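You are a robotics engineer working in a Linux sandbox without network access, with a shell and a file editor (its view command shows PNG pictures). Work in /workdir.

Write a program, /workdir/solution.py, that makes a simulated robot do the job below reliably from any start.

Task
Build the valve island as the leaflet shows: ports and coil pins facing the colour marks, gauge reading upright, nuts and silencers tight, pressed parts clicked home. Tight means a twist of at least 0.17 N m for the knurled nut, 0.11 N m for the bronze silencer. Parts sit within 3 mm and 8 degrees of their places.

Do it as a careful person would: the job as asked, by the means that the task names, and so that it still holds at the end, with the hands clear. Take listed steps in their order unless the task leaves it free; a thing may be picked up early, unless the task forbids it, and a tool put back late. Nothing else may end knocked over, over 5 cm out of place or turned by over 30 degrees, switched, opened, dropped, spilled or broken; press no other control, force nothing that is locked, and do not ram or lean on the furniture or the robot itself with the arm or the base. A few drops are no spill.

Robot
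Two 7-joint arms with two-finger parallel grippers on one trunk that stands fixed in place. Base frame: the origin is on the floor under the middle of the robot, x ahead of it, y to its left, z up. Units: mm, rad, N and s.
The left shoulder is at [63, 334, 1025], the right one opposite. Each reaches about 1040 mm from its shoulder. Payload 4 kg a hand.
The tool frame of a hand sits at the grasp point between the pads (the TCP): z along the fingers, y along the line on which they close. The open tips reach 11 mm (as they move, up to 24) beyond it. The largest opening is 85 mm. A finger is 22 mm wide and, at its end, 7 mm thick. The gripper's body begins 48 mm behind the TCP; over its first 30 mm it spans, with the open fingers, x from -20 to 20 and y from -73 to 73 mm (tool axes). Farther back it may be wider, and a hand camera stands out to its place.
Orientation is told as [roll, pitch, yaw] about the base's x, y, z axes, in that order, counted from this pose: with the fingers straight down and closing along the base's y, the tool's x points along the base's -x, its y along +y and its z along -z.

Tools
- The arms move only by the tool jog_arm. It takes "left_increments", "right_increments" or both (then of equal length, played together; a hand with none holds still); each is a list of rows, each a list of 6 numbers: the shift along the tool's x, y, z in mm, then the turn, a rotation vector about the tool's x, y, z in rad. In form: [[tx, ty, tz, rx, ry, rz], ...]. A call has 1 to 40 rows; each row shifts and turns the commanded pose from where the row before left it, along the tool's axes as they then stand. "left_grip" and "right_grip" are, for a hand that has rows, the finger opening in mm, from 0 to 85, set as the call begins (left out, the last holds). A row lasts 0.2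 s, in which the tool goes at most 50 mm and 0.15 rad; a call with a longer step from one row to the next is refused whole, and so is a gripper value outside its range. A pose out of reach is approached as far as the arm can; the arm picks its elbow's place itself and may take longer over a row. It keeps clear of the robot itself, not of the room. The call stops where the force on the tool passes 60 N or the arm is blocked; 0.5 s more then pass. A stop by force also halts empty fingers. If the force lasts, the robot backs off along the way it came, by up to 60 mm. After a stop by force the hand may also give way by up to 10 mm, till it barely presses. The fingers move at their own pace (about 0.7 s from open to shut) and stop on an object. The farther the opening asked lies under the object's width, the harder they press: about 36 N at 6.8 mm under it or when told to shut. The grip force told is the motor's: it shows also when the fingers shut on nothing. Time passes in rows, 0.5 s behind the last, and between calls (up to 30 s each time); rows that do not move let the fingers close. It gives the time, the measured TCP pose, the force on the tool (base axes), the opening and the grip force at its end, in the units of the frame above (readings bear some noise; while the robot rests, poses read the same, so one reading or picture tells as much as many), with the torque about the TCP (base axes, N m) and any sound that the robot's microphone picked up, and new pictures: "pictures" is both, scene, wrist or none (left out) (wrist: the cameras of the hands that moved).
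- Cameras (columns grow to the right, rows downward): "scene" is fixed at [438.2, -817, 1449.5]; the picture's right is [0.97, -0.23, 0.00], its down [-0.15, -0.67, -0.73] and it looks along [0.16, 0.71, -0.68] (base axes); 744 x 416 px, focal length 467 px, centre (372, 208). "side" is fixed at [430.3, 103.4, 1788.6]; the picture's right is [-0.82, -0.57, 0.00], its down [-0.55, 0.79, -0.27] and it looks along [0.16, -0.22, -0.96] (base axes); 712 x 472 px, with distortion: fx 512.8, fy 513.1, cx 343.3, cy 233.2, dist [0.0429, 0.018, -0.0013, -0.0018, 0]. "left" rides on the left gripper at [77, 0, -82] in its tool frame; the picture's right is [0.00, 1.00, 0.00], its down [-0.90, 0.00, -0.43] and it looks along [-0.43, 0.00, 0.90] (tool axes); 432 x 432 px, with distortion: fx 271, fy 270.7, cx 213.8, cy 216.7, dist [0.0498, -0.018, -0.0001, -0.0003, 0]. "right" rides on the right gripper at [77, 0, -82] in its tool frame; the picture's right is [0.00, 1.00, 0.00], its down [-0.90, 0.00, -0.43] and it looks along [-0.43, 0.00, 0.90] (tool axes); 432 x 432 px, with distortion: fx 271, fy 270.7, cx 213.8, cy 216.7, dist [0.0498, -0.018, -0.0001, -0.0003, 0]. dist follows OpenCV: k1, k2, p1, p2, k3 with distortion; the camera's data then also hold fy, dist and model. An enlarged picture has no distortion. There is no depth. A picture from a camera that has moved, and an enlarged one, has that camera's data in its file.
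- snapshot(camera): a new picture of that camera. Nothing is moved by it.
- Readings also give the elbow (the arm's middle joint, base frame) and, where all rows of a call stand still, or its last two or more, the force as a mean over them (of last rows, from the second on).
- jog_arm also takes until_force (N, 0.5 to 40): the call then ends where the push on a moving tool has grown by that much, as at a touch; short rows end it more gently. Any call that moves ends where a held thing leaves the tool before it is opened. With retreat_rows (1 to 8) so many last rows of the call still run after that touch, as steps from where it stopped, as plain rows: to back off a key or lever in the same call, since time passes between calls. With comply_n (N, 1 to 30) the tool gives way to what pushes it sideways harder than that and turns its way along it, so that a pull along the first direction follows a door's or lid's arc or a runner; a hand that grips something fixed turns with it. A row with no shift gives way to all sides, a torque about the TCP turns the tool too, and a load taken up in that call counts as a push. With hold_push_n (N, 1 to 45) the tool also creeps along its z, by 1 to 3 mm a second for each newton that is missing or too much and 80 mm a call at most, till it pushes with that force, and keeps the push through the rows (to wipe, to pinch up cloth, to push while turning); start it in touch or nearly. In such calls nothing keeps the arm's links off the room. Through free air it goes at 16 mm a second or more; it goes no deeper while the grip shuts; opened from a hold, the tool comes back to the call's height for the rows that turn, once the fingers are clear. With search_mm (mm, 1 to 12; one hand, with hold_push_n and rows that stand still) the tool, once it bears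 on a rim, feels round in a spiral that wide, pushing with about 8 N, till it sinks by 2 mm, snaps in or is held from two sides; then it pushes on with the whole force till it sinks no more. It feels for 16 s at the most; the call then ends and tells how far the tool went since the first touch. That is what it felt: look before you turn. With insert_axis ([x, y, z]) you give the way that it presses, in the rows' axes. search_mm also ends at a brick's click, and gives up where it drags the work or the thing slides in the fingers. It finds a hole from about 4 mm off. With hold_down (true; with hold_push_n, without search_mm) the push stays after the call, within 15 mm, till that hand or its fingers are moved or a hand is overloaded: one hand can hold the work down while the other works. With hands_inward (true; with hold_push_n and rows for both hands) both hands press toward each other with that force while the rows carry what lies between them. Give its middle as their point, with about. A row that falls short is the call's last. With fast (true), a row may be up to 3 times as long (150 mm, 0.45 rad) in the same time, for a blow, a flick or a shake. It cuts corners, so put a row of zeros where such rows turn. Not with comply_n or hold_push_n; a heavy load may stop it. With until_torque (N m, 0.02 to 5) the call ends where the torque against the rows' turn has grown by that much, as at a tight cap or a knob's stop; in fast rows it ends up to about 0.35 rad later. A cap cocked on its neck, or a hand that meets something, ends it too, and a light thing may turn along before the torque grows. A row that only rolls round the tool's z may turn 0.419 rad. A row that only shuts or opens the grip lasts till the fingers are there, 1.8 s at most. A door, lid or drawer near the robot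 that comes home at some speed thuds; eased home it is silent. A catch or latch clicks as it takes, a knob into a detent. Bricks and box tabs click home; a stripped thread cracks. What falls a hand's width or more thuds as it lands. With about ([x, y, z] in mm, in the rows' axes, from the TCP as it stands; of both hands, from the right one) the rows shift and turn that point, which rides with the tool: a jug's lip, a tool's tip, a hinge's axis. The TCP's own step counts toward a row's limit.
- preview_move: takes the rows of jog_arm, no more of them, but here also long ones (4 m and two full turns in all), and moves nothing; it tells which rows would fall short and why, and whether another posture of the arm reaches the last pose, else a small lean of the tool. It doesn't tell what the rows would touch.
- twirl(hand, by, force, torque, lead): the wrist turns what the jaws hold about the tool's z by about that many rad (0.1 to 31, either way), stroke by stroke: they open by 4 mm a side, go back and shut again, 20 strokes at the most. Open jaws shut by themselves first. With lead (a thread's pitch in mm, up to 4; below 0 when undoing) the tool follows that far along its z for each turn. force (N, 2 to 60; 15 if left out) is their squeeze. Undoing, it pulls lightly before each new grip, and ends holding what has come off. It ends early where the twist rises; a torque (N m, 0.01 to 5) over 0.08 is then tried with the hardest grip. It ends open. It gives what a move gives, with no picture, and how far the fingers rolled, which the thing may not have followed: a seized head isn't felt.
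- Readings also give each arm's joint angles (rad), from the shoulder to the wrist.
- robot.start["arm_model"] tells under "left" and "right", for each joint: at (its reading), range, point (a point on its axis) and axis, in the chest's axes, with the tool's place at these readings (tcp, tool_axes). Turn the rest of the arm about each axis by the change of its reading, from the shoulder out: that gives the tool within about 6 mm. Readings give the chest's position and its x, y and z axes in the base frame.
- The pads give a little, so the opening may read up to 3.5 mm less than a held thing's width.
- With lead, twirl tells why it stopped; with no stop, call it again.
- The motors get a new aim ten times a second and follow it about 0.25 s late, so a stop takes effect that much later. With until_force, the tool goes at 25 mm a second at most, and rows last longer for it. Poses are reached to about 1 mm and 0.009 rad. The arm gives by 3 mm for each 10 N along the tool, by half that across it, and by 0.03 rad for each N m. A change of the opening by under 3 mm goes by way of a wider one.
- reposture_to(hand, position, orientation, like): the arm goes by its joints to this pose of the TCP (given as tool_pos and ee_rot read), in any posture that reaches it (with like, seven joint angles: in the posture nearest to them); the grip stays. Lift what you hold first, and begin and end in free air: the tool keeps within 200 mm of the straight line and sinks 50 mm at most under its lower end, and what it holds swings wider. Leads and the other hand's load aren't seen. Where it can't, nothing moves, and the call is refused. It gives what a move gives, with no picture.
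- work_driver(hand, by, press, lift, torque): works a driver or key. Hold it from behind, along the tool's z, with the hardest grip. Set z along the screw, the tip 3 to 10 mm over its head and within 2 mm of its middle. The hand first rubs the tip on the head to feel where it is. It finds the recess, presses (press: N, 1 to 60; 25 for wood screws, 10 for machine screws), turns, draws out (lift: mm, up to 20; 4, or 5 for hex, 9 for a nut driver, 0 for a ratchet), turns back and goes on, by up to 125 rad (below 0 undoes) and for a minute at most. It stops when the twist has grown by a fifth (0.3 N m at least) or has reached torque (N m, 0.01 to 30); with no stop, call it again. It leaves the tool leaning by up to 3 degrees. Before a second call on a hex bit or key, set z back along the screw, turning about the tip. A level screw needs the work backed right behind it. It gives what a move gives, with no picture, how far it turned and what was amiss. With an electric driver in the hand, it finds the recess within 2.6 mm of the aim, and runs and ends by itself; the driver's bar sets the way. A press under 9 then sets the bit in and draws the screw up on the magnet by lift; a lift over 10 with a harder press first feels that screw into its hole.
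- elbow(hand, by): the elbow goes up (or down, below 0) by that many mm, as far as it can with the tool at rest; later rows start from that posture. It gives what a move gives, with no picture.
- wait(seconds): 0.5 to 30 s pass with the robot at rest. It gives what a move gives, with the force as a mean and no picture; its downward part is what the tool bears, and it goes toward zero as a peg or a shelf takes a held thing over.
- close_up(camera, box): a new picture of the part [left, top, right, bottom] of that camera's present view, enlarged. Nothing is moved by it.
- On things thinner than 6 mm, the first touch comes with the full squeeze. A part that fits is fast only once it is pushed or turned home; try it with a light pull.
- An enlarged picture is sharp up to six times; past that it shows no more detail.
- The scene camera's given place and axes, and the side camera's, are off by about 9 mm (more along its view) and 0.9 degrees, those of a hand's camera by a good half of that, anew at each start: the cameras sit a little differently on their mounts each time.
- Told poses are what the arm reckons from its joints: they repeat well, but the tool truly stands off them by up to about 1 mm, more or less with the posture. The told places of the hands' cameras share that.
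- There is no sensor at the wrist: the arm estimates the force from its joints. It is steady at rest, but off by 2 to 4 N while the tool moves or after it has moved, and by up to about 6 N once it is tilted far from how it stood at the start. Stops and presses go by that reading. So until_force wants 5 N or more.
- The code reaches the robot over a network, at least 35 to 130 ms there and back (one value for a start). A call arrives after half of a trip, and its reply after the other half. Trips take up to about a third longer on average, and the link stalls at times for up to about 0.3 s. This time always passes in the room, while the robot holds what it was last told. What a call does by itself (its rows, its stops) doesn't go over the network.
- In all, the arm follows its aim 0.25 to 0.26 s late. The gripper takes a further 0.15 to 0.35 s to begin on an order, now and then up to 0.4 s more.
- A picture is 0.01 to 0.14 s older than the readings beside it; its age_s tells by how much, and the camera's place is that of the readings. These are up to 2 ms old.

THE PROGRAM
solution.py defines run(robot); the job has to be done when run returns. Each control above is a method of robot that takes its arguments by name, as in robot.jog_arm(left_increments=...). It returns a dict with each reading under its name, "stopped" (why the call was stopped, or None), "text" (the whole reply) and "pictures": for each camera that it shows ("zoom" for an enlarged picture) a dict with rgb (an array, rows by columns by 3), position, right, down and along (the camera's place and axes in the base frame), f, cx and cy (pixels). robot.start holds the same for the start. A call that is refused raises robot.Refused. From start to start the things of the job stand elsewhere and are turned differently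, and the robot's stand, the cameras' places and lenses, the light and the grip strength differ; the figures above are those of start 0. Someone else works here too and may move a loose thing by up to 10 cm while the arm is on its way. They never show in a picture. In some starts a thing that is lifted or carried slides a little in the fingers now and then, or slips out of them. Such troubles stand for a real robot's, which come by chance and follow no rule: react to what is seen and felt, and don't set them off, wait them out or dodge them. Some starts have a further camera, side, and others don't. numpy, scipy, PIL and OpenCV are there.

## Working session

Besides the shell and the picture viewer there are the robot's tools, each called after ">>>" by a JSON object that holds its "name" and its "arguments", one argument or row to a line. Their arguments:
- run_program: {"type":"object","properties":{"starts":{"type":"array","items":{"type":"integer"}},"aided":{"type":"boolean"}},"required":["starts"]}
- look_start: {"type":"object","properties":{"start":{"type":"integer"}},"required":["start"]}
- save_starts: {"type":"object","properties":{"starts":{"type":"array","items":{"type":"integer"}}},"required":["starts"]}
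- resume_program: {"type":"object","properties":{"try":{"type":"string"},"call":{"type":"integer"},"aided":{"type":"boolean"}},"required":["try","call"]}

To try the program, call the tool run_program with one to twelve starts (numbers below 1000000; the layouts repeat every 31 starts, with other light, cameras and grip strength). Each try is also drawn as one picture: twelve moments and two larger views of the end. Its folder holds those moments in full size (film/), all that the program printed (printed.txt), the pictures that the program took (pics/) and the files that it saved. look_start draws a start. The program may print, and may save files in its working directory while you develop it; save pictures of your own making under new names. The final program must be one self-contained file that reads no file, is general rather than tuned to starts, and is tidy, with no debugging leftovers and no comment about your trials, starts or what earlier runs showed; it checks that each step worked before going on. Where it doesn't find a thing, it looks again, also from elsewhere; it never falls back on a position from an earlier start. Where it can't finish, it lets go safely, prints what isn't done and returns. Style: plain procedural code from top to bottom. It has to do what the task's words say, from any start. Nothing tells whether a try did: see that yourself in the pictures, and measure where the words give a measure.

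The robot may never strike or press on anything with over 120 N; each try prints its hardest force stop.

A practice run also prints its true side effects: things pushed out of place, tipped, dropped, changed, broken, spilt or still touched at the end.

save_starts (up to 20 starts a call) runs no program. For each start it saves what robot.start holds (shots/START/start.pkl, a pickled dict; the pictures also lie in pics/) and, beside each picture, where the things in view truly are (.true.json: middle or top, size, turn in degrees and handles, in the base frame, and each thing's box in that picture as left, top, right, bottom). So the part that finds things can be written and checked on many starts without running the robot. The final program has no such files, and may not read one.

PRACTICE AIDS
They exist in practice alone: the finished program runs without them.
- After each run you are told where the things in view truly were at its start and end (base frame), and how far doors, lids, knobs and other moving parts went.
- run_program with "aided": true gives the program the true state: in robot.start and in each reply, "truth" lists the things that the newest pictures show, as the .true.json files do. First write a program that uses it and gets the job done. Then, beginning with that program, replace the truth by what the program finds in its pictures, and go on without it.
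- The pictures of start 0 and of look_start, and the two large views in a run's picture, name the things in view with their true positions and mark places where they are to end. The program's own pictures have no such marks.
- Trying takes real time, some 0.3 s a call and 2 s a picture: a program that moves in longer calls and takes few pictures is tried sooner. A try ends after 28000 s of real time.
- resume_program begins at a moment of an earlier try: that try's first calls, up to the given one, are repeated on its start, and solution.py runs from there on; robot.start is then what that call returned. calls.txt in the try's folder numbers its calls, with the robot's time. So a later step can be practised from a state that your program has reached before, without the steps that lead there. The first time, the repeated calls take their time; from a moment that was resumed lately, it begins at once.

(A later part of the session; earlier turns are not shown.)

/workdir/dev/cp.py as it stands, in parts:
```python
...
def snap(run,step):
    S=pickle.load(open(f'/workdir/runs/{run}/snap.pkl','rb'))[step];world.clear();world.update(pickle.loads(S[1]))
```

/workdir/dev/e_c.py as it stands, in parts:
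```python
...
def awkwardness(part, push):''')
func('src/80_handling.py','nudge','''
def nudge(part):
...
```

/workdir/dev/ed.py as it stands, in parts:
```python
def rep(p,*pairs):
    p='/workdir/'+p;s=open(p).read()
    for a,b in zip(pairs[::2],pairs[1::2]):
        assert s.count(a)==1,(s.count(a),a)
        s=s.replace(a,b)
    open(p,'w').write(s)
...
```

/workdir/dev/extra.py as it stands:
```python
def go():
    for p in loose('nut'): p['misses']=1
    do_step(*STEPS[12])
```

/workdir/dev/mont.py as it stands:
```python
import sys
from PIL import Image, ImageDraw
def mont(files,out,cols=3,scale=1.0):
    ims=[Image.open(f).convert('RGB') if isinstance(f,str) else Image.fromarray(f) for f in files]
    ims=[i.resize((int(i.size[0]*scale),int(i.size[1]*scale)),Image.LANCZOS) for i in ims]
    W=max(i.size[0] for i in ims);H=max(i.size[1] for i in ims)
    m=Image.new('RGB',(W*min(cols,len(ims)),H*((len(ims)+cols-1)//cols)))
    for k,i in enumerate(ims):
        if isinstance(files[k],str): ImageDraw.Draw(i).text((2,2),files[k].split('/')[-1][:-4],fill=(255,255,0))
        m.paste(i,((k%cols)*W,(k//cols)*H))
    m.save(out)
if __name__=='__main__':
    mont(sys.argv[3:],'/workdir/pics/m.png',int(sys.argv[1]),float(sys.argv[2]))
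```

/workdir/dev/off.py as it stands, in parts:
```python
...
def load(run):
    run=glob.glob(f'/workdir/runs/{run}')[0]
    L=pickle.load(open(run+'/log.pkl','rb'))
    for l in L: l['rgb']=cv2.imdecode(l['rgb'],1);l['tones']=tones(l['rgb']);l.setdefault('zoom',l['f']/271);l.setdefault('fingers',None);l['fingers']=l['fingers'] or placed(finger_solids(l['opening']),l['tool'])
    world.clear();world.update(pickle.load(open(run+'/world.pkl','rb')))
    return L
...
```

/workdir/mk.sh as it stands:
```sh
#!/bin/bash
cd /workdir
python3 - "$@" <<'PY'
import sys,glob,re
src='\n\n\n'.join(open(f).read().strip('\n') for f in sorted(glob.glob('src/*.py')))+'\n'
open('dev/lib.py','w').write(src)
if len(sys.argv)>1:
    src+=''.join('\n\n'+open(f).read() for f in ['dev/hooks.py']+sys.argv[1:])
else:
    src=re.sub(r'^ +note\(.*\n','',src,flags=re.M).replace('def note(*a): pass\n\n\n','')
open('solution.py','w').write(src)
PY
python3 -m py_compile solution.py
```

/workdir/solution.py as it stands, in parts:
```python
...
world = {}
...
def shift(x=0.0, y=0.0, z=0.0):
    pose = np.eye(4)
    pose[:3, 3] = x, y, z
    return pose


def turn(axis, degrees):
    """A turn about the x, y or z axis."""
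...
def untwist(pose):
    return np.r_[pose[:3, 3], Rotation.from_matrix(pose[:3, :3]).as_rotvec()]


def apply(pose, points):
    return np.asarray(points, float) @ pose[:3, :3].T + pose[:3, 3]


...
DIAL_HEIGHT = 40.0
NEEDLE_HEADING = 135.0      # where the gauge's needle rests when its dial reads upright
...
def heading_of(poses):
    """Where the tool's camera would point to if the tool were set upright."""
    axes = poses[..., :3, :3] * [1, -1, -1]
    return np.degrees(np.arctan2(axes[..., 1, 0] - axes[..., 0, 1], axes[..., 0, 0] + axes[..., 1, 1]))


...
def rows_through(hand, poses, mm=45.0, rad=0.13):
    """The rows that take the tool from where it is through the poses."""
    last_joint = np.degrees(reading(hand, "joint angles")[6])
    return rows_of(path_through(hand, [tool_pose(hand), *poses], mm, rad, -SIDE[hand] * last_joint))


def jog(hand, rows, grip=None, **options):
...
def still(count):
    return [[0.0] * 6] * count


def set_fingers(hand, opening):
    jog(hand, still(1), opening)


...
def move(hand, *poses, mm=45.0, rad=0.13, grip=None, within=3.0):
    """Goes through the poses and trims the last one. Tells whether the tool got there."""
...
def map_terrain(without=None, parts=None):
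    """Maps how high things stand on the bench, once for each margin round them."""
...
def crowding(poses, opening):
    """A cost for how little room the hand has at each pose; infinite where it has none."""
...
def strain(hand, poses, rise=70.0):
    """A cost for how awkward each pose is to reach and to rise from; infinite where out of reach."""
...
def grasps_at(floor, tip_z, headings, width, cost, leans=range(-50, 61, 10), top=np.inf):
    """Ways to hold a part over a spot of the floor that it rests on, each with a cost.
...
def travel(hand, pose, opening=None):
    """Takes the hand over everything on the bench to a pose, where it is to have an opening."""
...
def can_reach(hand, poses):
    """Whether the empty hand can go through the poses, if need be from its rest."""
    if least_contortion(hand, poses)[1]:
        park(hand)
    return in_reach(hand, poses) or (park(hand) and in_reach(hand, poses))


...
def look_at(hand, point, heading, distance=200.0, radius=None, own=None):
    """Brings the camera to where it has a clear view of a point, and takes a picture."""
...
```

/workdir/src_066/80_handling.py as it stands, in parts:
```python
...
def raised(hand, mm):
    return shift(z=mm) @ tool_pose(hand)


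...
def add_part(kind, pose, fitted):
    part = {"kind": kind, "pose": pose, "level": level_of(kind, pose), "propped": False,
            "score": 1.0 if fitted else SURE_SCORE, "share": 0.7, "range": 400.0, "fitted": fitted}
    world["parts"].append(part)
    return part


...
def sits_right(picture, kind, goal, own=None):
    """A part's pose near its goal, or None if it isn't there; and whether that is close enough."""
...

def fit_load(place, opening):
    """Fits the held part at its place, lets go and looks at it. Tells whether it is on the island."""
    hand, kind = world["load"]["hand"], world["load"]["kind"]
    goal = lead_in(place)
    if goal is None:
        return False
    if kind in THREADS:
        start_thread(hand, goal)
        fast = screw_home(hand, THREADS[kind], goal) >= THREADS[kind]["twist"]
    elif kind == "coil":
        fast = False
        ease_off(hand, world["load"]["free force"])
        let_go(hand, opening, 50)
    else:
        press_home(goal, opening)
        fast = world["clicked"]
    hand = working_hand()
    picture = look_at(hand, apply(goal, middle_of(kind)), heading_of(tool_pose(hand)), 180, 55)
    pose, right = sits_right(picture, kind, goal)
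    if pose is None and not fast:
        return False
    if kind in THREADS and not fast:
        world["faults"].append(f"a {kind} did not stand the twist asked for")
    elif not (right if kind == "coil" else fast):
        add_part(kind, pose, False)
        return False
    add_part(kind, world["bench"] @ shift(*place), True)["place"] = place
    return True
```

```bash
cd /workdir && python3 dev/cp.py 066_start713014 420 440 300; sed -n 424,432p runs/066_start713014/calls.txt | paste - - - -; cat dev/mkr.py
```

```text
420 743.4 [ 518. -465.  839.] 30/30 1.0
421 743.9 [ 518. -465.  839.] 30/30 2.4
424 748.9 [ 551. -447.  795.] 30/20 2.4
431 758.4 [ 522. -359.  925.] -4/30 1.0
434 764.4 [ 516. -557.  838.] 19/30 1.0
435 765.0 [ 516. -557.  838.] 19/30 2.4
438 770.3 [ 553. -545.  795.] 20/20 2.4
424 748.9 s close_up	425 750.9 s jog_arm	426 752.1 s jog_arm	427 754.3 s jog_arm
428 755.5 s jog_arm	429 755.9 s preview_move	430 758.3 s jog_arm	431 758.4 s close_up
432 762.2 s preview_move			
"""mkr.py run step extra.py: resume with the world of a dev run's step; extra.py may define first() to run before the steps"""
import sys,pickle,base64,zlib,subprocess
run,step=sys.argv[1],int(sys.argv[2])
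call,st,lens=pickle.load(open(f'/workdir/runs/{run}/snap.pkl','rb'))[step]
arms=pickle.load(open('/workdir/shots/0/start.pkl','rb'))['arm_model']
blob=base64.b64encode(zlib.compress(pickle.dumps((st,lens,arms)))).decode()
open('/workdir/dev/res.py','w').write(f'''import base64,zlib
_st,_lens,_arms=pickle.loads(zlib.decompress(base64.b64decode("{blob}")))
def first(): pass
def get_bearings():
    world.update(pickle.loads(_st));world['lens']=_lens;_N[0]={call}
    for q in world['parts']: q.setdefault('propped',False)
    map_terrain();first()
def bring_forward(): pass
_ds2=do_step
def do_step(kind,place):
    if STEPS.index((kind,place))>={step}: _ds2(kind,place)
_run2=run
def run(robot):
    robot.start.setdefault('pictures',{{}});robot.start.setdefault('arm_model',_arms);_run2(robot)
''')
subprocess.run(['/workdir/mk.sh','dev/res.py']+sys.argv[3:]);print('call',call)
```

View /workdir/pics/m.png

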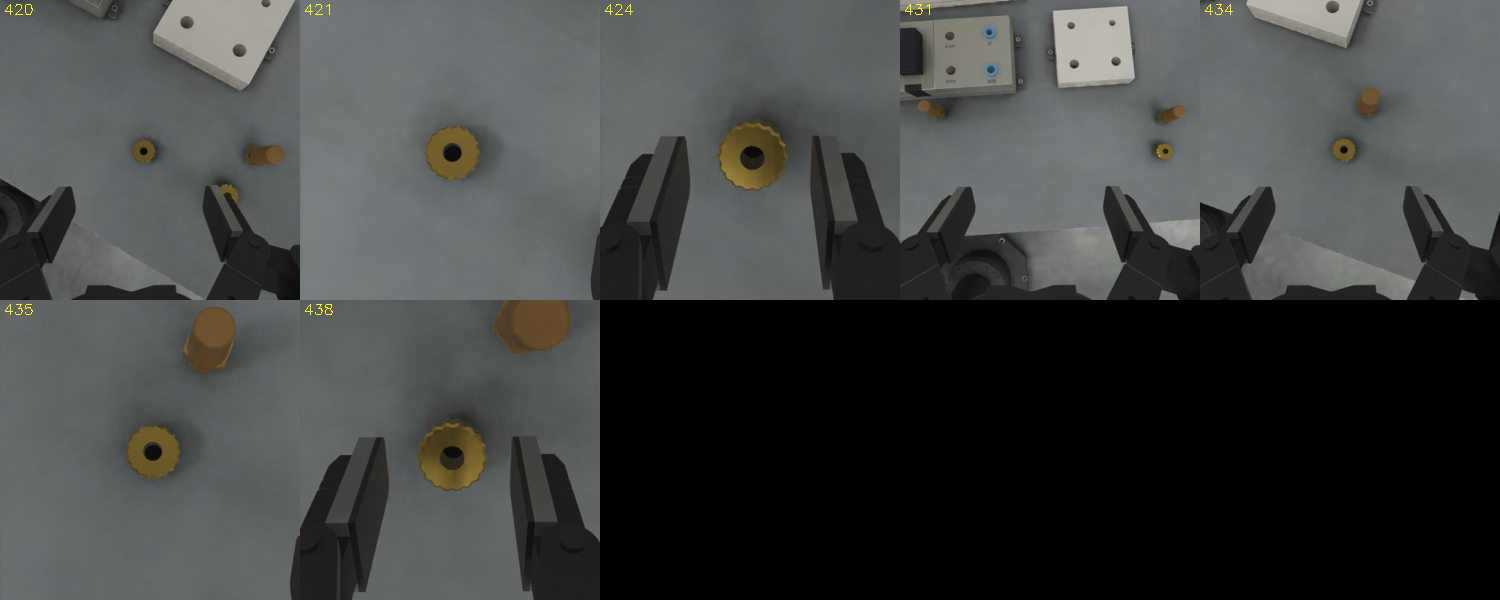

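```bash
cd /workdir && sed -n '/^def grasps_at/,/^def [a-f,h-z]/p' src/*.py | head -60; sed -n '/^def aimed/,/^def /p;/^def fingertip/,/^def /p;/^def read_needle/,/^def /p;/^def let_go/,/^def /p;/^def set_fingers/,/^def /p' src/*.py | grep -v '^$'; sed -n 76,96p src/20_models.py; grep -n "THREADS = " -A8 src/*.py | cut -d- -f3-
```

```text
def grasps_at(floor, tip_z, headings, width, cost, leans=range(-50, 61, 10), top=np.inf):
    """Ways to hold a part over a spot of the floor that it rests on, each with a cost.

    'floor' and the tool's poses are in the part's frame. 'tip_z' is the fingertips' height over that floor;
    the pads have to get well under the 'top' of a flat part.
    """
    grasps = []
    for heading in headings:
        axes = floor @ turn("z", heading)
        for lean in leans:
            best = float(np.clip(lean / 5, -5, 5))
            z = max(tip_z, 2.8 + 11 * abs(np.sin(np.radians(lean))))
            for ahead in sorted({best, -1.5 * np.sign(lean), 8.0 * np.sign(lean + 1)}):
                if z - ahead * np.tan(np.radians(lean)) < top - 4:
                    grasps.append({"tool": axes @ aimed([ahead, 0, z], 0, lean) @ shift(z=-fingertip(width)),
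                                   "axes": axes, "width": width, "firm": cost < 4,
                                   "cost": cost + ((lean - 15) / 28) ** 2 + abs(ahead - best) / 4})
    return grasps


def beside(z, radius, side=180):
def fingertip(opening):
    """How far the fingertips reach beyond the TCP."""
    return np.sqrt(57.15 ** 2 - (opening / 2 - 5) ** 2) - 32.8
def slab(half_width, lower, upper):
def aimed(point, heading, lean):
    """The tool at a point, its fingers leaning toward a heading, its camera on top."""
    return shift(*point) @ turn("z", heading) @ turn("y", -lean) @ FINGERS_DOWN
def shoulder(hand):
def set_fingers(hand, opening):
    jog(hand, still(1), opening)
def error_to(hand, pose):
def read_needle(picture, pose):
    """The gauge's pose, turned about its stem as its red needle shows."""
    angles = np.radians(np.arange(360))[:, None]
    radii = np.arange(4.0, 13.0, 0.5)
    dial = np.dstack([radii * np.cos(angles), radii * np.sin(angles), np.full((360, len(radii)), DIAL_HEIGHT)])
    redness = (sample(picture["tones"], project(picture, apply(pose, dial))) @ [1, -0.55, -0.55]).mean(1)
    redness = sum(np.roll(redness, step) * (6 - abs(step)) for step in range(-5, 6))
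    return pose @ turn("z", redness.argmax() - NEEDLE_HEADING)
def may_stand_in_hole(kind, pose):
def let_go(hand, opening, rise):
    set_fingers(hand, opening)
    world["load"] = None
    move(hand, raised(hand, rise), within=25)
def confirm(hand, part):
STEPS = ([(colour + " valve", (0, y, 0)) for colour, y in zip(VALVE_COLOURS, STATIONS)]
         + [("plate", (0, STATIONS[4], 0))]
         + [("coil", (8, y, 28)) for y in STATIONS[:4]]
         + [("nut", (8, y, 58)) for y in STATIONS[:4]]
         + [("silencer", (*port, -7.7)) for port in EXHAUST_PORTS]
         + [("gauge", (*GAUGE_PORT, -12)), ("coupling", (*AIR_PORT, -12))])

# How far above its place a part meets the rim of its pins, stem or port, and how far once it has entered.
ENTRY = {"valve": (8.0, 4.5), "plate": (8.0, 4.5), "coil": (42.0, 30.0), "nut": (12.0, 9.8),
         "silencer": (8.0, 6.8), "gauge": (13.5, 10.5), "coupling": (13.5, 10.5)}

# For screwing: the hand's lean, how far its heading may stray, its opening and fingertip height while rolling,
# the rounds that it takes, the fingertip height while tightening, and the twist that counts as tight (N m).
THREADS = {"nut": {"lean": 25, "heading": 28, "opening": 26.5, "rolling": 7.5, "rounds": 23,
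                   "tightening": 7.0, "twist": 0.17},
           "silencer": {"lean": 16, "heading": 90, "opening": 21.0, "rolling": 27.0, "rounds": 17,
                        "tightening": 13.0, "twist": 0.11}}
STROKE = 36         # degrees that a tightening stroke goes to either side
FIRST_TURN = 40     # degrees that start a thread before the part is let go

# What the manifold's top shows round the places of the parts.
src/20_models.py:89:THREADS = {"nut": {"lean": 25, "heading": 28, "opening": 26.5, "rolling": 7.5, "rounds": 23,
                   "tightening": 7.0, "twist": 0.17},
           "silencer": {"lean": 16, "heading": 90, "opening": 21.0, "rolling": 27.0, "rounds": 17,
                        "tightening": 13.0, "twist": 0.11}}
STROKE = 36         # degrees that a tightening stroke goes to either side
FIRST_TURN = 40     # degrees that start a thread before the part is let go

# What the manifold's top shows round the places of the parts.
LANDMARKS = ([box(-15, 15, y - 9, y + 9, 0, 0.1) for y in STATIONS]
```

```bash
cd /workdir && sed -n '/^def low_way/,/^def /p;/^def carry/,/^def /p;/^def travel/,/^def /p;/^def route/,/^def /p' src/*.py | grep -v '^$'; cat dev/drops.py | head -20
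```

```text
def low_way(path, heights, load):
    """The path raised no more than to the heights that it needs, so that what slips has no long fall."""
    under = path[:, 2, 3] - (path[:, 2, :3] @ load.T + path[:, 2, 3:]).min(1)
    heights = np.maximum(heights, BENCH_HEIGHT + CARRYING_HEIGHT + under)
    heights[[0, -1]] = np.maximum(heights[[0, -1]], path[[0, -1], 2, 3])
    steps = np.arange(len(path))
    heights = np.max(heights - 10 * np.maximum(abs(steps - steps[:, None]) - 2, 0), 1)
    heights = np.minimum(np.maximum.accumulate(heights), np.maximum.accumulate(heights[::-1])[::-1])
    return [shift(z=heights[step] - path[step, 2, 3]) @ path[step] for step in (*steps[:-1:2], -1)]
def backed_off(pose, points):
def route(hand, start, end, opening, load=None):
    """Poses that lead the hand, and the points of its load, from start to end: straight, or round by the front."""
    points = hand_cloud(round(opening))[0]
    points = points if load is None else np.vstack([points, load])
    front = world["bench"][0, 3] - (40 if load is None else 100)
    first, last = backed_off(start, points), backed_off(end, points)
    options = []
    for stops in ([first, last], [first, *(shift(min(front - pose[0, 3], 0)) @ pose for pose in (first, last)), last]):
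        path = np.array(path_through(hand, stops, 10.0, 0.06))
        ends = np.minimum(*(norm(path[:, :2, 3] - pose[:2, 3], axis=1)
                            + 60 * norm(path[:, :3, :3] - pose[:3, :3], axis=(1, 2)) for pose in (first, last)))
        layers = np.clip(ends // 8, 0, 4).astype(int)[:, None]
        heights = path[:, 2, 3] + depth_in_terrain(path, points, layers) + 15
        if load is None:
            way = [shift(z=max(heights.max() - pose[2, 3], 0)) @ pose for pose in stops]
            cost = max(heights.max(), min(start[2, 3], end[2, 3]))
        else:
            way = low_way(path, heights, load)
            heights = np.array(way)[:, 2, 3]
            cost = np.sum(heights - heights.min())
        options.append((cost + 40 * len(stops), way + [end]))
    return min(options, key=lambda option: option[0])[1]
def in_reach(hand, poses):
def travel(hand, pose, opening=None):
    """Takes the hand over everything on the bench to a pose, where it is to have an opening."""
    width = min(float(reading(hand, "width")), 85)
    narrow, wide = sorted((width, width if opening is None else opening))
    if wide - narrow < 5 or np.isfinite(crowding(np.array([tool_pose(hand), pose]), round(wide))).all():
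        return move(hand, *route(hand, tool_pose(hand), pose, wide), grip=opening)
    set_fingers(hand, narrow)
    there = move(hand, *route(hand, tool_pose(hand), pose, narrow))
    if there and opening > narrow:
        set_fingers(hand, opening)
    return there
def reposture(hand, pose, joints):
def carry(pose):
    """Carries the held part to a pose, or back if the arm can't get there. Tells whether it is there and held."""
    load = world["load"]
    hand = load["hand"]
    map_terrain()
    way = route(hand, tool_pose(hand), pose @ load["held"], float(reading(hand, "width")), load_cloud())
    there = move(hand, *way, mm=30)
    if not there and reading(hand, "width") > 4:
        reached = np.argmin([sum(error_to(hand, stop)) for stop in way])
        move(hand, *way[reached::-1], mm=30)
    return there and holds(hand, load["grasp"])
def sight_load(picture):
import re,sys,glob,numpy as np
for f in sorted(sum([glob.glob(f'/workdir/runs/{p}*/log.txt') for p in sys.argv[1:]],[])):
    T=open(f).read().split('\n')
    for i,l in enumerate(T):
        if 'left the tool' in l:
            xyz=lambda l:np.array(eval(re.search(r' t \S+ (\[.*?\])',l).group(1)))
            before=[x for x in T[:i] if x.startswith('>> LEG')][-1]; kind=re.search(r'LEG (.*?) (left|right)',before).group(1)
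            after=[x for x in T[i:] if x.startswith('>> LEG '+kind)][:1]
            print(f.split('/')[3][2:],kind,'w'+re.search(r' w(\d+)',before).group(1),'from',xyz(T[i-1]).round().astype(int),'at',xyz(l).round().astype(int),re.search(r"': (\d+)",l).group(1),re.search(r'row \d+',l).group(0),'thud'*l.count('thud'),'->',[re.sub(r'\.\d*','',re.search(r'\[.*tilt\d+',x).group(0)) for x in after])
```

```bash
cd /workdir && grep -n '"gauge"' src/20_models.py src/60_planning.py; grep -n "DIAL_HEIGHT =\|CARRYING_HEIGHT =" src/*.py; sed -n '/^def move/,/^def /p;/^def jog/,/^def /p;/^def crowding/,/^def /p;/^def map_terrain/,/^def /p' src/*.py | grep -v '^$'; grep -n "def do_step" -A6 dev/hooks.py; sed -n '/^def do_step/,/^def /p' src/90_job.py
```

```text
src/20_models.py:42:    "gauge": [drum(19.7, 19.7, 22, 40, "black"), drum(18.1, 18.1, 40, 40.1, "white"), drum(7, 7, 14, 22),
src/20_models.py:49:              "nut": "yellow", "silencer": "bronze", "coupling": "blue", "gauge": "white"}
src/20_models.py:51:ROUND = ("nut", "silencer", "coupling", "gauge")
src/20_models.py:54:STEM_LENGTH = {"silencer": 8.0, "coupling": 14.0, "gauge": 14.0}
src/20_models.py:81:         + [("gauge", (*GAUGE_PORT, -12)), ("coupling", (*AIR_PORT, -12))])
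src/20_models.py:85:         "silencer": (8.0, 6.8), "gauge": (13.5, 10.5), "coupling": (13.5, 10.5)}
src/60_planning.py:237:    on_rim = part["kind"] in ("nut", "gauge") and abs(part["pose"][2, 2]) < 0.5
src/60_planning.py:272:    if kind == "gauge" and upright:
src/60_planning.py:305:    direct = direct and (kind != "gauge" or shows_dial(kind, part["pose"]))
src/60_planning.py:463:    "gauge": (grasps_at(shift(), 24, ALL_ROUND, 39.4, 0)
src/20_models.py:55:DIAL_HEIGHT = 40.0
src/60_planning.py:6:CARRYING_HEIGHT = 45.0                      # clears small parts even if they have been moved
def moved(body, offset):
    """A solid shifted by an offset, edges and all."""
    return {**placed([body], shift(*offset))[0], "edges": body["edges"] + np.r_[offset, np.zeros(10)]}
def corners_of(solids):
def jog(hand, rows, grip=None, **options):
    if grip is not None:
        options[hand + "_grip"] = float(np.clip(grip, 0, 85))
    for first in range(0, len(rows), 40):
        reply = command("jog_arm", **{hand + "_increments": rows[first:first + 40]}, **options)
        if reply["stopped"]:
            break
    return reply
def still(count):
def move(hand, *poses, mm=45.0, rad=0.13, grip=None, within=3.0):
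    """Goes through the poses and trims the last one. Tells whether the tool got there."""
    reply = jog(hand, rows_through(hand, poses, mm, rad) + still(1), grip)
    for _ in range(4):
        off, askew = error_to(hand, poses[-1])
        blocked = reply["stopped"] or norm(reading(hand, "contact_force")) > 20
        if blocked or off > 25 or askew > 10 or (off < within and askew < within):
            break
        reply = jog(hand, rows_through(hand, poses[-1:], 10.0) + still(1))
    off, askew = error_to(hand, poses[-1])
    return not reply["stopped"] and off < 3 and askew < 3
def viewpoint(point, distance, heading, lean=CAMERA_LEAN):
def map_terrain(without=None, parts=None):
    """Maps how high things stand on the bench, once for each margin round them."""
    if "fixed heights" not in world:
        fixed = fixtures() + placed(SCREW_TABS + [WALL], world["bench"]) + placed([LEAFLET_FOOT], world["leaflet"])
        world["fixed heights"] = draw_heights(np.full(MAP_SIZE, BENCH_HEIGHT, np.float32), fixed)
    parts = [part for part in world["parts"] if part is not without] if parts is None else parts
    heights = draw_heights(world["fixed heights"].copy(), [body for part in parts for body in solids_of(part)])
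    layers = []
    for before, margin in zip((0,) + MARGINS, MARGINS):
        heights = cv2.dilate(heights, disc(margin - before))
        layers.append(heights + 1 + 0.4 * margin)
    world["terrain"] = np.array(layers)
def skin(solids, spacing):
def crowding(poses, opening):
    """A cost for how little room the hand has at each pose; infinite where it has none."""
    points, layers = hand_cloud(opening)
    costs = np.full(len(poses), np.inf)
    left = np.flatnonzero(depth_in_terrain(poses, points[::9], layers[::9]) < 0)
    for extra, cost in enumerate((5.0, 1.5, 0.0)):
        left = left[depth_in_terrain(poses[left], points, layers + extra) < 0]
        costs[left] = cost
    return costs
def has_room(pose, opening):
36:def do_step(kind,place):
37-    i=STEPS.index((kind,place));SNAP[i]=(_N[0],state(),{h:{k:(np.zeros((432,1)) if k=='rgb' else world['lens'][h][k]) for k in('rgb','f','cx','cy')} for h in HANDS})
38-    log(f'== STEP {i} {kind} call {_N[0]} t {world["reading"]["clock"]} real {time.time()-_T0:.0f} parts {len(world["parts"])}')
39-    if i==STOP_AT[0]: raise RuntimeError('dev stop')
40-    n=NL[0];_do_step(kind,place)
41-    if NL[0]-n>1: EV.append(f'{i}{kind}x{NL[0]-n}')
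42-STOP_AT=[99]
def do_step(kind, place):
    """Brings one part to its place and fits it, trying anew after any mishap."""
    goal, searches = world["bench"] @ shift(*place), 0
    for _ in range(16):
        while not loose(kind):
            if searches == 3:
                raise RuntimeError(f"no loose {kind} was found")
            searches += 1
            search_bench(kind)
        leg = fetch(choose_part(kind, goal), goal)
        if leg is None:
            continue
        if not leg["last"]:
            put_down(leg["end"], leg["release"])
        elif fit_load(place, leg["release"]):
            return
        if world["load"]:
            clear_hand()
    raise RuntimeError(f"the {kind} could not be fitted")


def inspect():
```

```bash
cd /workdir && python3 - <<'EOF'
import sys;sys.path.insert(0,'dev')
from ed import *
rep('src/80_handling.py','''def fit_load(place, opening):''','''def straighten(gauge):
    """Swivels the seated gauge in its port till it reads upright; gently, so as to force nothing."""
    hand = "right"
    seat = world["manifold"][hand] @ shift(*gauge["place"])
    grasps = grasps_at(shift(), 27, range(-60, 91, 15), 39.4, 0, (10, 20))
    for _ in range(3):
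        picture = look_at(hand, apply(seat, [0, 0, DIAL_HEIGHT]), 0, 180, 40, gauge)
        pose = sits_right(picture, "gauge", seat, gauge)[0]
        askew = 0 if pose is None else np.degrees(untwist(inv(seat) @ pose)[5])
        if abs(askew) < 3.5:
            return
        tools = np.array([[seat @ turn("z", angle) @ grasp["tool"] for grasp in grasps] for angle in (askew, 0)])
        map_terrain(gauge)
        costs = sum(crowding(poses, 52) + strain(hand, poses, 0) for poses in tools)
        first, last = tools[:, np.argmin(costs + [grasp["cost"] for grasp in grasps])]
        over = shift(z=35) @ first
        map_terrain()
        if not (np.isfinite(costs.min()) and can_reach(hand, [over, first, last]) and travel(hand, over, 52)):
            return
        if move(hand, first, mm=20, within=0.7):
            set_fingers(hand, 34)
            jog(hand, rows_through(hand, [last], 1.0, 0.02) + still(1), until_torque=0.3)
            set_fingers(hand, 52)
        move(hand, raised(hand, 50))


def fit_load(place, opening):''',
'''    add_part(kind, world["bench"] @ shift(*place), True)["place"] = place
''','''    part = add_part(kind, world["bench"] @ shift(*place), True)
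    part["place"] = place
    if kind == "gauge":
        straighten(part)
''')
EOF
cat > dev/xg.py <<'EOF'
_lead=lead_in
def lead_in(place):
    global NEEDLE_HEADING
    NEEDLE_HEADING+=12
    try: return _lead(place)
    finally: NEEDLE_HEADING-=12
def bring_forward(): pass
_ds2=do_step
def do_step(kind,place):
    if kind=='gauge': _ds2(kind,place)
EOF
grep -n "def rows_through" -A3 src/*.py; ./mk.sh dev/xg.py
```

```text
src/30_arms.py:127:def rows_through(hand, poses, mm=45.0, rad=0.13):
src/30_arms.py-128-    """The rows that take the tool from where it is through the poses."""
src/30_arms.py-129-    last_joint = np.degrees(reading(hand, "joint angles")[6])
src/30_arms.py-130-    return rows_of(path_through(hand, [tool_pose(hand), *poses], mm, rad, -SIDE[hand] * last_joint))
```

>>> {"name": "run_program", "arguments": {
  "starts": [713007,713001],
  "aided": true
}}

```text
start 713007: the program ran to its end; ended at 254 s after 134 calls; force stops 0; side effects: none; picture: runs/067_start713007/film.png
truly, at the start (base frame, mm): solenoid coil middle [505.0, -105.0, 755.0], turned 141.0 degrees; solenoid coil middle [605.0, 73.0, 755.0], turned -90.0 degrees; solenoid coil middle [513.0, -202.0, 755.0], turned -173.0 degrees; solenoid coil middle [572.0, 220.0, 755.0], turned 34.0 degrees; red valve middle [630.0, 338.0, 775.0], turned 26.0 degrees; knurled nut middle [535.0, 54.0, 747.0], turned -163.0 degrees; yellow valve middle [622.0, 154.0, 775.0], turned 72.0 degrees; knurled nut middle [613.0, -295.0, 747.0], turned 100.0 degrees; green valve middle [750.0, 260.0, 775.0], turned -16.0 degrees; knurled nut middle [631.0, -89.0, 747.0], turned 140.0 degrees; blue valve middle [589.0, 1.0, 775.0], turned -98.0 degrees; knurled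 nut middle [621.0, -192.0, 747.0], turned 98.0 degrees; blanking plate middle [537.0, -519.0, 748.0], turned 32.0 degrees; bronze silencer middle [593.0, -148.0, 762.0], turned -53.0 degrees; bronze silencer middle [749.0, -530.0, 762.0], turned -158.0 degrees; air coupling middle [910.0, -274.0, 766.0], turned -84.0 degrees
truly, at the end (base frame, mm): solenoid coil middle [505.0, -105.0, 755.0], turned 141.0 degrees; solenoid coil middle [605.0, 73.0, 755.0], turned -90.0 degrees; solenoid coil middle [513.0, -202.0, 755.0], turned -173.0 degrees; solenoid coil middle [572.0, 220.0, 755.0], turned 34.0 degrees; red valve middle [630.0, 338.0, 775.0], turned 26.0 degrees; knurled nut middle [535.0, 54.0, 747.0], turned -163.0 degrees; yellow valve middle [622.0, 154.0, 775.0], turned 72.0 degrees; knurled nut middle [613.0, -295.0, 747.0], turned 100.0 degrees; green valve middle [750.0, 260.0, 775.0], turned -16.0 degrees; knurled nut middle [631.0, -89.0, 747.0], turned 140.0 degrees; blue valve middle [589.0, 1.0, 775.0], turned -98.0 degrees; knurled nut middle [621.0, -192.0, 747.0], turned 98.0 degrees; blanking plate middle [537.0, -519.0, 748.0], turned 32.0 degrees; bronze silencer middle [593.0, -148.0, 762.0], turned -53.0 degrees; bronze silencer middle [749.0, -530.0, 762.0], turned -158.0 degrees; air coupling middle [910.0, -274.0, 766.0], turned -84.0 degrees
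The valve island is built.
t 254 real 252 cpu 63 ['15gaugex4']

start 713001: the program ran to its end; ended at 158 s after 100 calls; force stops 0; side effects: none; picture: runs/067_start713001/film.png
truly, at the start (base frame, mm): solenoid coil middle [612.0, 37.0, 755.0], turned -98.0 degrees; solenoid coil middle [659.0, -50.0, 755.0], turned -115.0 degrees; solenoid coil middle [645.0, -239.0, 755.0], turned 14.0 degrees; solenoid coil middle [634.0, 170.0, 755.0], turned 115.0 degrees; red valve middle [654.0, 239.0, 775.0], turned -42.0 degrees; knurled nut middle [683.0, -152.0, 747.0], turned 47.0 degrees; yellow valve middle [835.0, 236.0, 775.0], turned -69.0 degrees; knurled nut middle [558.0, -21.0, 747.0], turned -153.0 degrees; green valve middle [759.0, 365.0, 775.0], turned 33.0 degrees; knurled nut middle [681.0, 64.0, 747.0], turned -117.0 degrees; blue valve middle [539.0, 131.0, 775.0], turned 18.0 degrees; knurled nut middle [572.0, -266.0, 747.0], turned 166.0 degrees; blanking plate middle [616.0, -123.0, 748.0], turned -150.0 degrees; bronze silencer middle [654.0, -307.0, 762.0], turned 94.0 degrees; bronze silencer middle [622.0, -433.0, 762.0], turned -142.0 degrees; air coupling middle [733.0, -300.0, 766.0], turned -55.0 degrees
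truly, at the end (base frame, mm): solenoid coil middle [612.0, 37.0, 755.0], turned -98.0 degrees; solenoid coil middle [659.0, -50.0, 755.0], turned -115.0 degrees; solenoid coil middle [645.0, -239.0, 755.0], turned 14.0 degrees; solenoid coil middle [634.0, 170.0, 755.0], turned 115.0 degrees; red valve middle [654.0, 239.0, 775.0], turned -42.0 degrees; knurled nut middle [683.0, -152.0, 747.0], turned 47.0 degrees; yellow valve middle [835.0, 236.0, 775.0], turned -69.0 degrees; knurled nut middle [558.0, -21.0, 747.0], turned -153.0 degrees; green valve middle [759.0, 365.0, 775.0], turned 33.0 degrees; knurled nut middle [681.0, 64.0, 747.0], turned -117.0 degrees; blue valve middle [539.0, 131.0, 775.0], turned 18.0 degrees; knurled nut middle [572.0, -266.0, 747.0], turned 166.0 degrees; blanking plate middle [616.0, -123.0, 748.0], turned -150.0 degrees; bronze silencer middle [654.0, -307.0, 762.0], turned 94.0 degrees; bronze silencer middle [622.0, -433.0, 762.0], turned -142.0 degrees; air coupling middle [733.0, -300.0, 766.0], turned -55.0 degrees
The valve island is built.
t 158 real 135 cpu 17 []
```

```bash
cd /workdir && for s in 713001 713007; do grep -v propped runs/067_start$s/log.txt | sed -n '/>> bear/,$p' | cut -c1-200 | head -$([ $s = 713001 ] && echo 42 || echo 0); done; grep "sits\|pop\|snap" runs/067_start713007/log.txt | cut -c1-160
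```

```text
>> bear True 1.89 7.2
  #66 press_home/bear_down/ease_off {'right': 2} t 114.1 [792.4, -249.6, 808.9] 56/20 F [-2.5, 0.2, 3.9] M 0.04 w 39.6 21.8 q [-0.3  1.4 -1.4  0.8  1.1  1.3  0.6] el 1097  
  #67 press_home/let_go/set_fingers {'right': 1, 'right_grip': 53.4} t 115.8 [792.4, -249.7, 808.8] 56/20 F [-0.3, 0.4, 0.3] M 0.12 w 53.6 0.0 q [-0.3  1.4 -1.4  0.8  1.1  1.3  0.6] el 1097  
  #68 press_home/let_go/move {'right': 3} t 117.0 [792.6, -249.5, 886.7] 56/20 F [-1.0, -2.0, -0.8] M 0.08 w 53.6 0.1 q [-0.3  1.3 -1.4  0.7  1.1  1.4  0.6] el 1141  
  #69 look_at/can_reach/in_reach preview_move ['every row is in reach']
  #70 look_at/travel/move {'right': 3, 'right_grip': 85.0} t 118.6 [772.4, -279.7, 865.3] 56/30 F [0.0, 0.0, -1.0] M 0.08 w 85.1 0.1 q [-0.5  1.4 -1.5  1.   1.1  1.2  0.6] el 1115  
  #71 fit_load/look_at close_up pic25
>> sits gauge 0.97 [-0.3   0.48  0.99] [ 0.06 -0.1  10.  ]
  #72 look_at/can_reach/in_reach preview_move ['every row is in reach']
  #73 look_at/travel/move {'right': 13, 'right_grip': 85.0} t 122.4 [754.5, -246.7, 875.3] -0/30 F [-1.1, 0.0, 1.0] M 0.07 w 85.1 0.1 q [-0.4  1.  -1.1  1.4  1.4  0.9 -1. ] el 1243  
  #74 fit_load/straighten/look_at close_up pic26
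>> sits gauge 0.93 [ 0.18 -0.24  1.11] [-0.04 -0.12 11.  ]
  #75 straighten/can_reach/in_reach preview_move ['every row is in reach']
  #76 straighten/travel/move {'right': 4, 'right_grip': 52.0} t 124.3 [790.2, -247.9, 847.3] 11/20 F [0.7, -0.6, -0.2] M 0.12 w 52.4 0.0 q [-0.3  1.2 -1.1  1.   1.2  1.1 -0.5] el 1178  
  #77 fit_load/straighten/move {'right': 3} t 125.5 [791.4, -248.5, 813.0] 11/20 F [-1.3, 0.7, -0.8] M 0.1 w 52.4 0.1 q [-0.3  1.3 -1.1  1.   1.2  1.1 -0.5] el 1159  
  #78 fit_load/straighten/move {'right': 2} t 126.5 [790.0, -246.6, 813.0] 11/20 F [-0.9, 0.5, -0.7] M -0.1 w 52.4 0.0 q [-0.3  1.3 -1.1  1.1  1.2  1.1 -0.5] el 1160  
  #79 fit_load/straighten/move {'right': 2} t 127.5 [791.0, -248.3, 813.0] 11/20 F [-0.4, 1.2, -0.4] M -0.04 w 52.4 0.1 q [-0.3  1.3 -1.1  1.   1.2  1.1 -0.5] el 1159  
  #80 fit_load/straighten/move {'right': 2} t 128.5 [789.8, -247.0, 813.2] 11/20 F [-0.2, 0.3, -0.3] M 0.0 w 52.4 0.0 q [-0.3  1.3 -1.1  1.   1.2  1.1 -0.5] el 1161  
  #81 fit_load/straighten/move {'right': 2} t 129.5 [790.8, -248.2, 813.2] 11/20 F [-1.7, 1.3, -0.5] M 0.06 w 52.4 0.0 q [-0.3  1.3 -1.1  1.   1.2  1.1 -0.5] el 1159  
  #82 fit_load/straighten/set_fingers {'right': 1, 'right_grip': 34.0} t 131.4 [790.4, -247.3, 813.7] 11/20 F [-1.2, 1.1, 2.4] M -0.06 w 39.6 12.9 q [-0.3  1.3 -1.1  1.   1.2  1.1 -0.5] el 1159  
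  #83 fit_load/straighten {'right': 15, 'until_torque': 0.3} t 136.2 [790.5, -246.5, 813.7] -0/20 F [-2.5, 3.2, 1.8] M -0.06 w 39.6 12.8 q [-0.2  1.2 -1.1  1.   1.2  1.1 -0.7] el 1170  
  #84 fit_load/straighten/set_fingers {'right': 1, 'right_grip': 52.0} t 137.4 [791.1, -248.2, 813.3] -0/20 F [-1.3, -0.5, -0.2] M 0.11 w 51.7 0.0 q [-0.2  1.2 -1.1  1.   1.2  1.1 -0.7] el 1169  
  #85 fit_load/straighten/move {'right': 3} t 138.6 [790.4, -247.7, 862.8] -0/20 F [3.1, 0.4, 0.2] M 0.04 w 51.7 0.1 q [-0.2  1.2 -1.1  1.   1.2  1.2 -0.7] el 1191  
  #86 look_at/can_reach/in_reach preview_move ['every row is in reach']
  #87 look_at/travel/move {'right': 3, 'right_grip': 85.0} t 140.2 [754.4, -247.5, 875.6] 0/30 F [-0.2, -0.1, -0.5] M -0.02 w 85.1 0.0 q [-0.4  1.  -1.   1.4  1.4  0.9 -1. ] el 1246  
  #88 fit_load/straighten/look_at close_up pic27
>> sits gauge 0.94 [0.22 0.02 0.99] [-0.02 -0.11  0.  ]
  #89 park/travel/move {'right': 10} t 143.0 [450.1, -398.5, 999.4] -0/5 F [-0.1, -0.1, 0.9] M -0.07 w 85.1 0.0 q [-1.1  0.7 -1.6  1.8  0.8  1.3 -0.6] el 1351  
  #90 look_at/can_reach/in_reach preview_move ['every row is in reach']
  #91 look_at/travel/move {'left': 12, 'left_grip': 85.0} t 146.5 [726.0, 54.0, 896.4] 0/30 F [-1.8, 1.4, 1.1] M -0.17 w 85.1 0.1 q [ 0.1  1.  -0.9  1.2  1.3  1.  -1.2] el 1255  
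  #92 inspect/look_at close_up pic28
  #93 look_at/can_reach/in_reach preview_move ['every row is in reach']
  #94 look_at/travel/move {'left': 4, 'left_grip': 85.0} t 148.5 [725.9, -52.8, 895.6] -0/30 F [-4.5, 2.2, 0.1] M -0.22 w 85.1 0.0 q [ 0.3  1.1 -0.9  0.9  1.3  1.1 -1.2] el 1217  
  #95 inspect/look_at close_up pic29
  #96 park/travel/move {'left': 14} t 152.0 [449.8, 398.9, 1000.2] 0/5 F [0.5, -1.3, 1.7] M -0.11 w 85.1 0.1 q [-1.1  0.7 -1.5  1.8  0.7  1.3 -0.6] el 1358  
  #97 look_at/can_reach/in_reach preview_move ['every row is in reach']
  #98 look_at/travel/move {'right': 9, 'right_grip': 85.0} t 155.0 [727.7, -197.4, 896.8] -0/30 F [0.1, -0.9, -1.2] M 0.01 w 85.1 0.1 q [-0.3  1.  -1.   1.4  1.4  0.9 -1.1] el 1268  
  #99 inspect/look_at close_up pic30
>> sits gauge 0.84 [ 0.23 -0.77  1.27] [-0.8  -0.41  1.  ]
  #100 park/travel/move {'right': 9} t 157.6 [449.3, -400.8, 998.1] 0/5 F [0.6, -0.1, -0.7] M -0.04 w 85.1 0.0 q [-1.1  0.7 -1.6  1.8  0.8  1.3 -0.6] el 1352  
  #101 lead_in/lead_in/feel_way {'right': 9, 'until_force': 6} t 210.1 [742.5, -249.7, 809.1] 70/20 F [-0.7, -3.3, 1.3] M 0.11 w 39.6 40.4 q [-0.4  1.2 -1.   1.
>> sits gauge 0.96 [-0.12 -0.01  1.15] [ 0.13 -0.03  9.  ]
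>> sits gauge 0.94 [ 0.16 -0.07  1.06] [ 0.03 -0.11  9.  ]
>> sits gauge 0.93 [ 0.05 -0.08  1.16] [ 0.04 -0.12 -0.  ]
>> sits gauge 0.84 [ 0.07 -0.25  1.21] [-0.64 -0.17  1.  ]
```

```bash
cd /workdir && python3 - <<'EOF'
import sys;sys.path.insert(0,'dev')
from ed import *
rep('src/80_handling.py','''        if move(hand, first, mm=20, within=0.7):
            set_fingers(hand, 34)''','''        if move(hand, first, mm=20, within=2.0):
            set_fingers(hand, 34)''')
EOF
./mk.sh && cp solution.py solution_068.py && rm -rf src_068 && cp -r src src_068 && diff solution_066.py solution.py; awk 'length>120' solution.py | wc -l; grep -cE "note\(|DBG|pickle|truth" solution.py; python3 -c "print(868000%31)"
```

```text
2051a2052,2077
> def straighten(gauge):
>     """Swivels the seated gauge in its port till it reads upright; gently, so as to force nothing."""
>     hand = "right"
>     seat = world["manifold"][hand] @ shift(*gauge["place"])
>     grasps = grasps_at(shift(), 27, range(-60, 91, 15), 39.4, 0, (10, 20))
>     for _ in range(3):
>         picture = look_at(hand, apply(seat, [0, 0, DIAL_HEIGHT]), 0, 180, 40, gauge)
>         pose = sits_right(picture, "gauge", seat, gauge)[0]
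>         askew = 0 if pose is None else np.degrees(untwist(inv(seat) @ pose)[5])
>         if abs(askew) < 3.5:
>             return
>         tools = np.array([[seat @ turn("z", angle) @ grasp["tool"] for grasp in grasps] for angle in (askew, 0)])
>         map_terrain(gauge)
>         costs = sum(crowding(poses, 52) + strain(hand, poses, 0) for poses in tools)
>         first, last = tools[:, np.argmin(costs + [grasp["cost"] for grasp in grasps])]
>         over = shift(z=35) @ first
>         map_terrain()
>         if not (np.isfinite(costs.min()) and can_reach(hand, [over, first, last]) and travel(hand, over, 52)):
>             return
>         if move(hand, first, mm=20, within=2.0):
>             set_fingers(hand, 34)
>             jog(hand, rows_through(hand, [last], 1.0, 0.02) + still(1), until_torque=0.3)
>             set_fingers(hand, 52)
>         move(hand, raised(hand, 50))
> 
> 
2078c2104,2107
<     add_part(kind, world["bench"] @ shift(*place), True)["place"] = place
---
>     part = add_part(kind, world["bench"] @ shift(*place), True)
>     part["place"] = place
>     if kind == "gauge":
>         straighten(part)
0
0
0
```

```bash
cd /workdir && python3 - <<'EOF'
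import sys;sys.path.insert(0,'/workdir/dev')
from off import *
arms=pickle.load(open('/workdir/shots/0/start.pkl','rb'))
for d in sorted(glob.glob('/workdir/runs/063_start*')+glob.glob('/workdir/runs/058_start*')):
    S=pickle.load(open(d+'/snap.pkl','rb'))[16];world.clear();world.update(pickle.loads(S[1]));world.setdefault('reading',arms);world.setdefault('arms',arms['arm_model'])
    g=[p for p in world['parts'] if p['kind']=='gauge' and p['fitted']][0];seat=world['manifold']['right']@shift(*g['place'])
    grasps = grasps_at(shift(), 27, range(-60, 91, 15), 39.4, 0, (10, 20));o=[]
    for askew in (-8,8):
        tools = np.array([[seat @ turn("z", angle) @ grasp["tool"] for grasp in grasps] for angle in (askew, 0)]);map_terrain(g)
        costs = sum(crowding(poses, 52) + strain('right', poses, 0) for poses in tools);i=np.argmin(costs+[q['cost'] for q in grasps])
        o.append((int(np.isfinite(costs).sum()),round(float(costs[i]),1),round(heading_of(tools[1,i]))))
    print(d[-3:],o,end='; ')
EOF
cmp solution.py solution_068.py && echo ready
```

```text
311 [(44, 0.1, 15), (45, 0.2, 0)]; 312 [(66, 0.0, 45), (66, 0.0, 45)]; 315 [(66, 0.0, 45), (66, 0.0, 30)]; 317 [(66, 0.0, 30), (66, 0.0, 30)]; 319 [(66, 0.0, 45), (66, 0.0, 45)]; 324 [(66, 0.0, 30), (66, 0.0, 30)]; 326 [(66, 0.0, 45), (66, 0.0, 45)]; 327 [(66, 0.0, 45), (66, 0.0, 45)]; 328 [(62, 0.0, 45), (61, 0.0, 45)]; 329 [(47, 0.0, 45), (46, 0.0, 30)]; 330 [(66, 0.0, 45), (66, 0.0, 45)]; 331 [(66, 0.0, 45), (66, 0.0, 45)]; 931 [(46, 0.1, 15), (45, 0.1, 0)]; 932 [(66, 0.0, 45), (66, 0.0, 45)]; 933 [(58, 0.0, 45), (53, 0.0, 45)]; 934 [(66, 0.0, 45), (66, 0.0, 30)]; 935 [(66, 0.0, 45), (66, 0.0, 30)]; 936 [(66, 0.0, 45), (66, 0.0, 30)]; 937 [(66, 0.0, 30), (66, 0.0, 30)]; 938 [(43, 0.0, 30), (41, 0.0, 30)]; 939 [(66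, 0.0, 45), (66, 0.0, 45)]; 941 [(66, 0.0, 45), (66, 0.0, 30)]; 944 [(66, 0.0, 30), (66, 0.0, 30)]; 945 [(66, 0.0, 45), (66, 0.0, 45)]; ready
```

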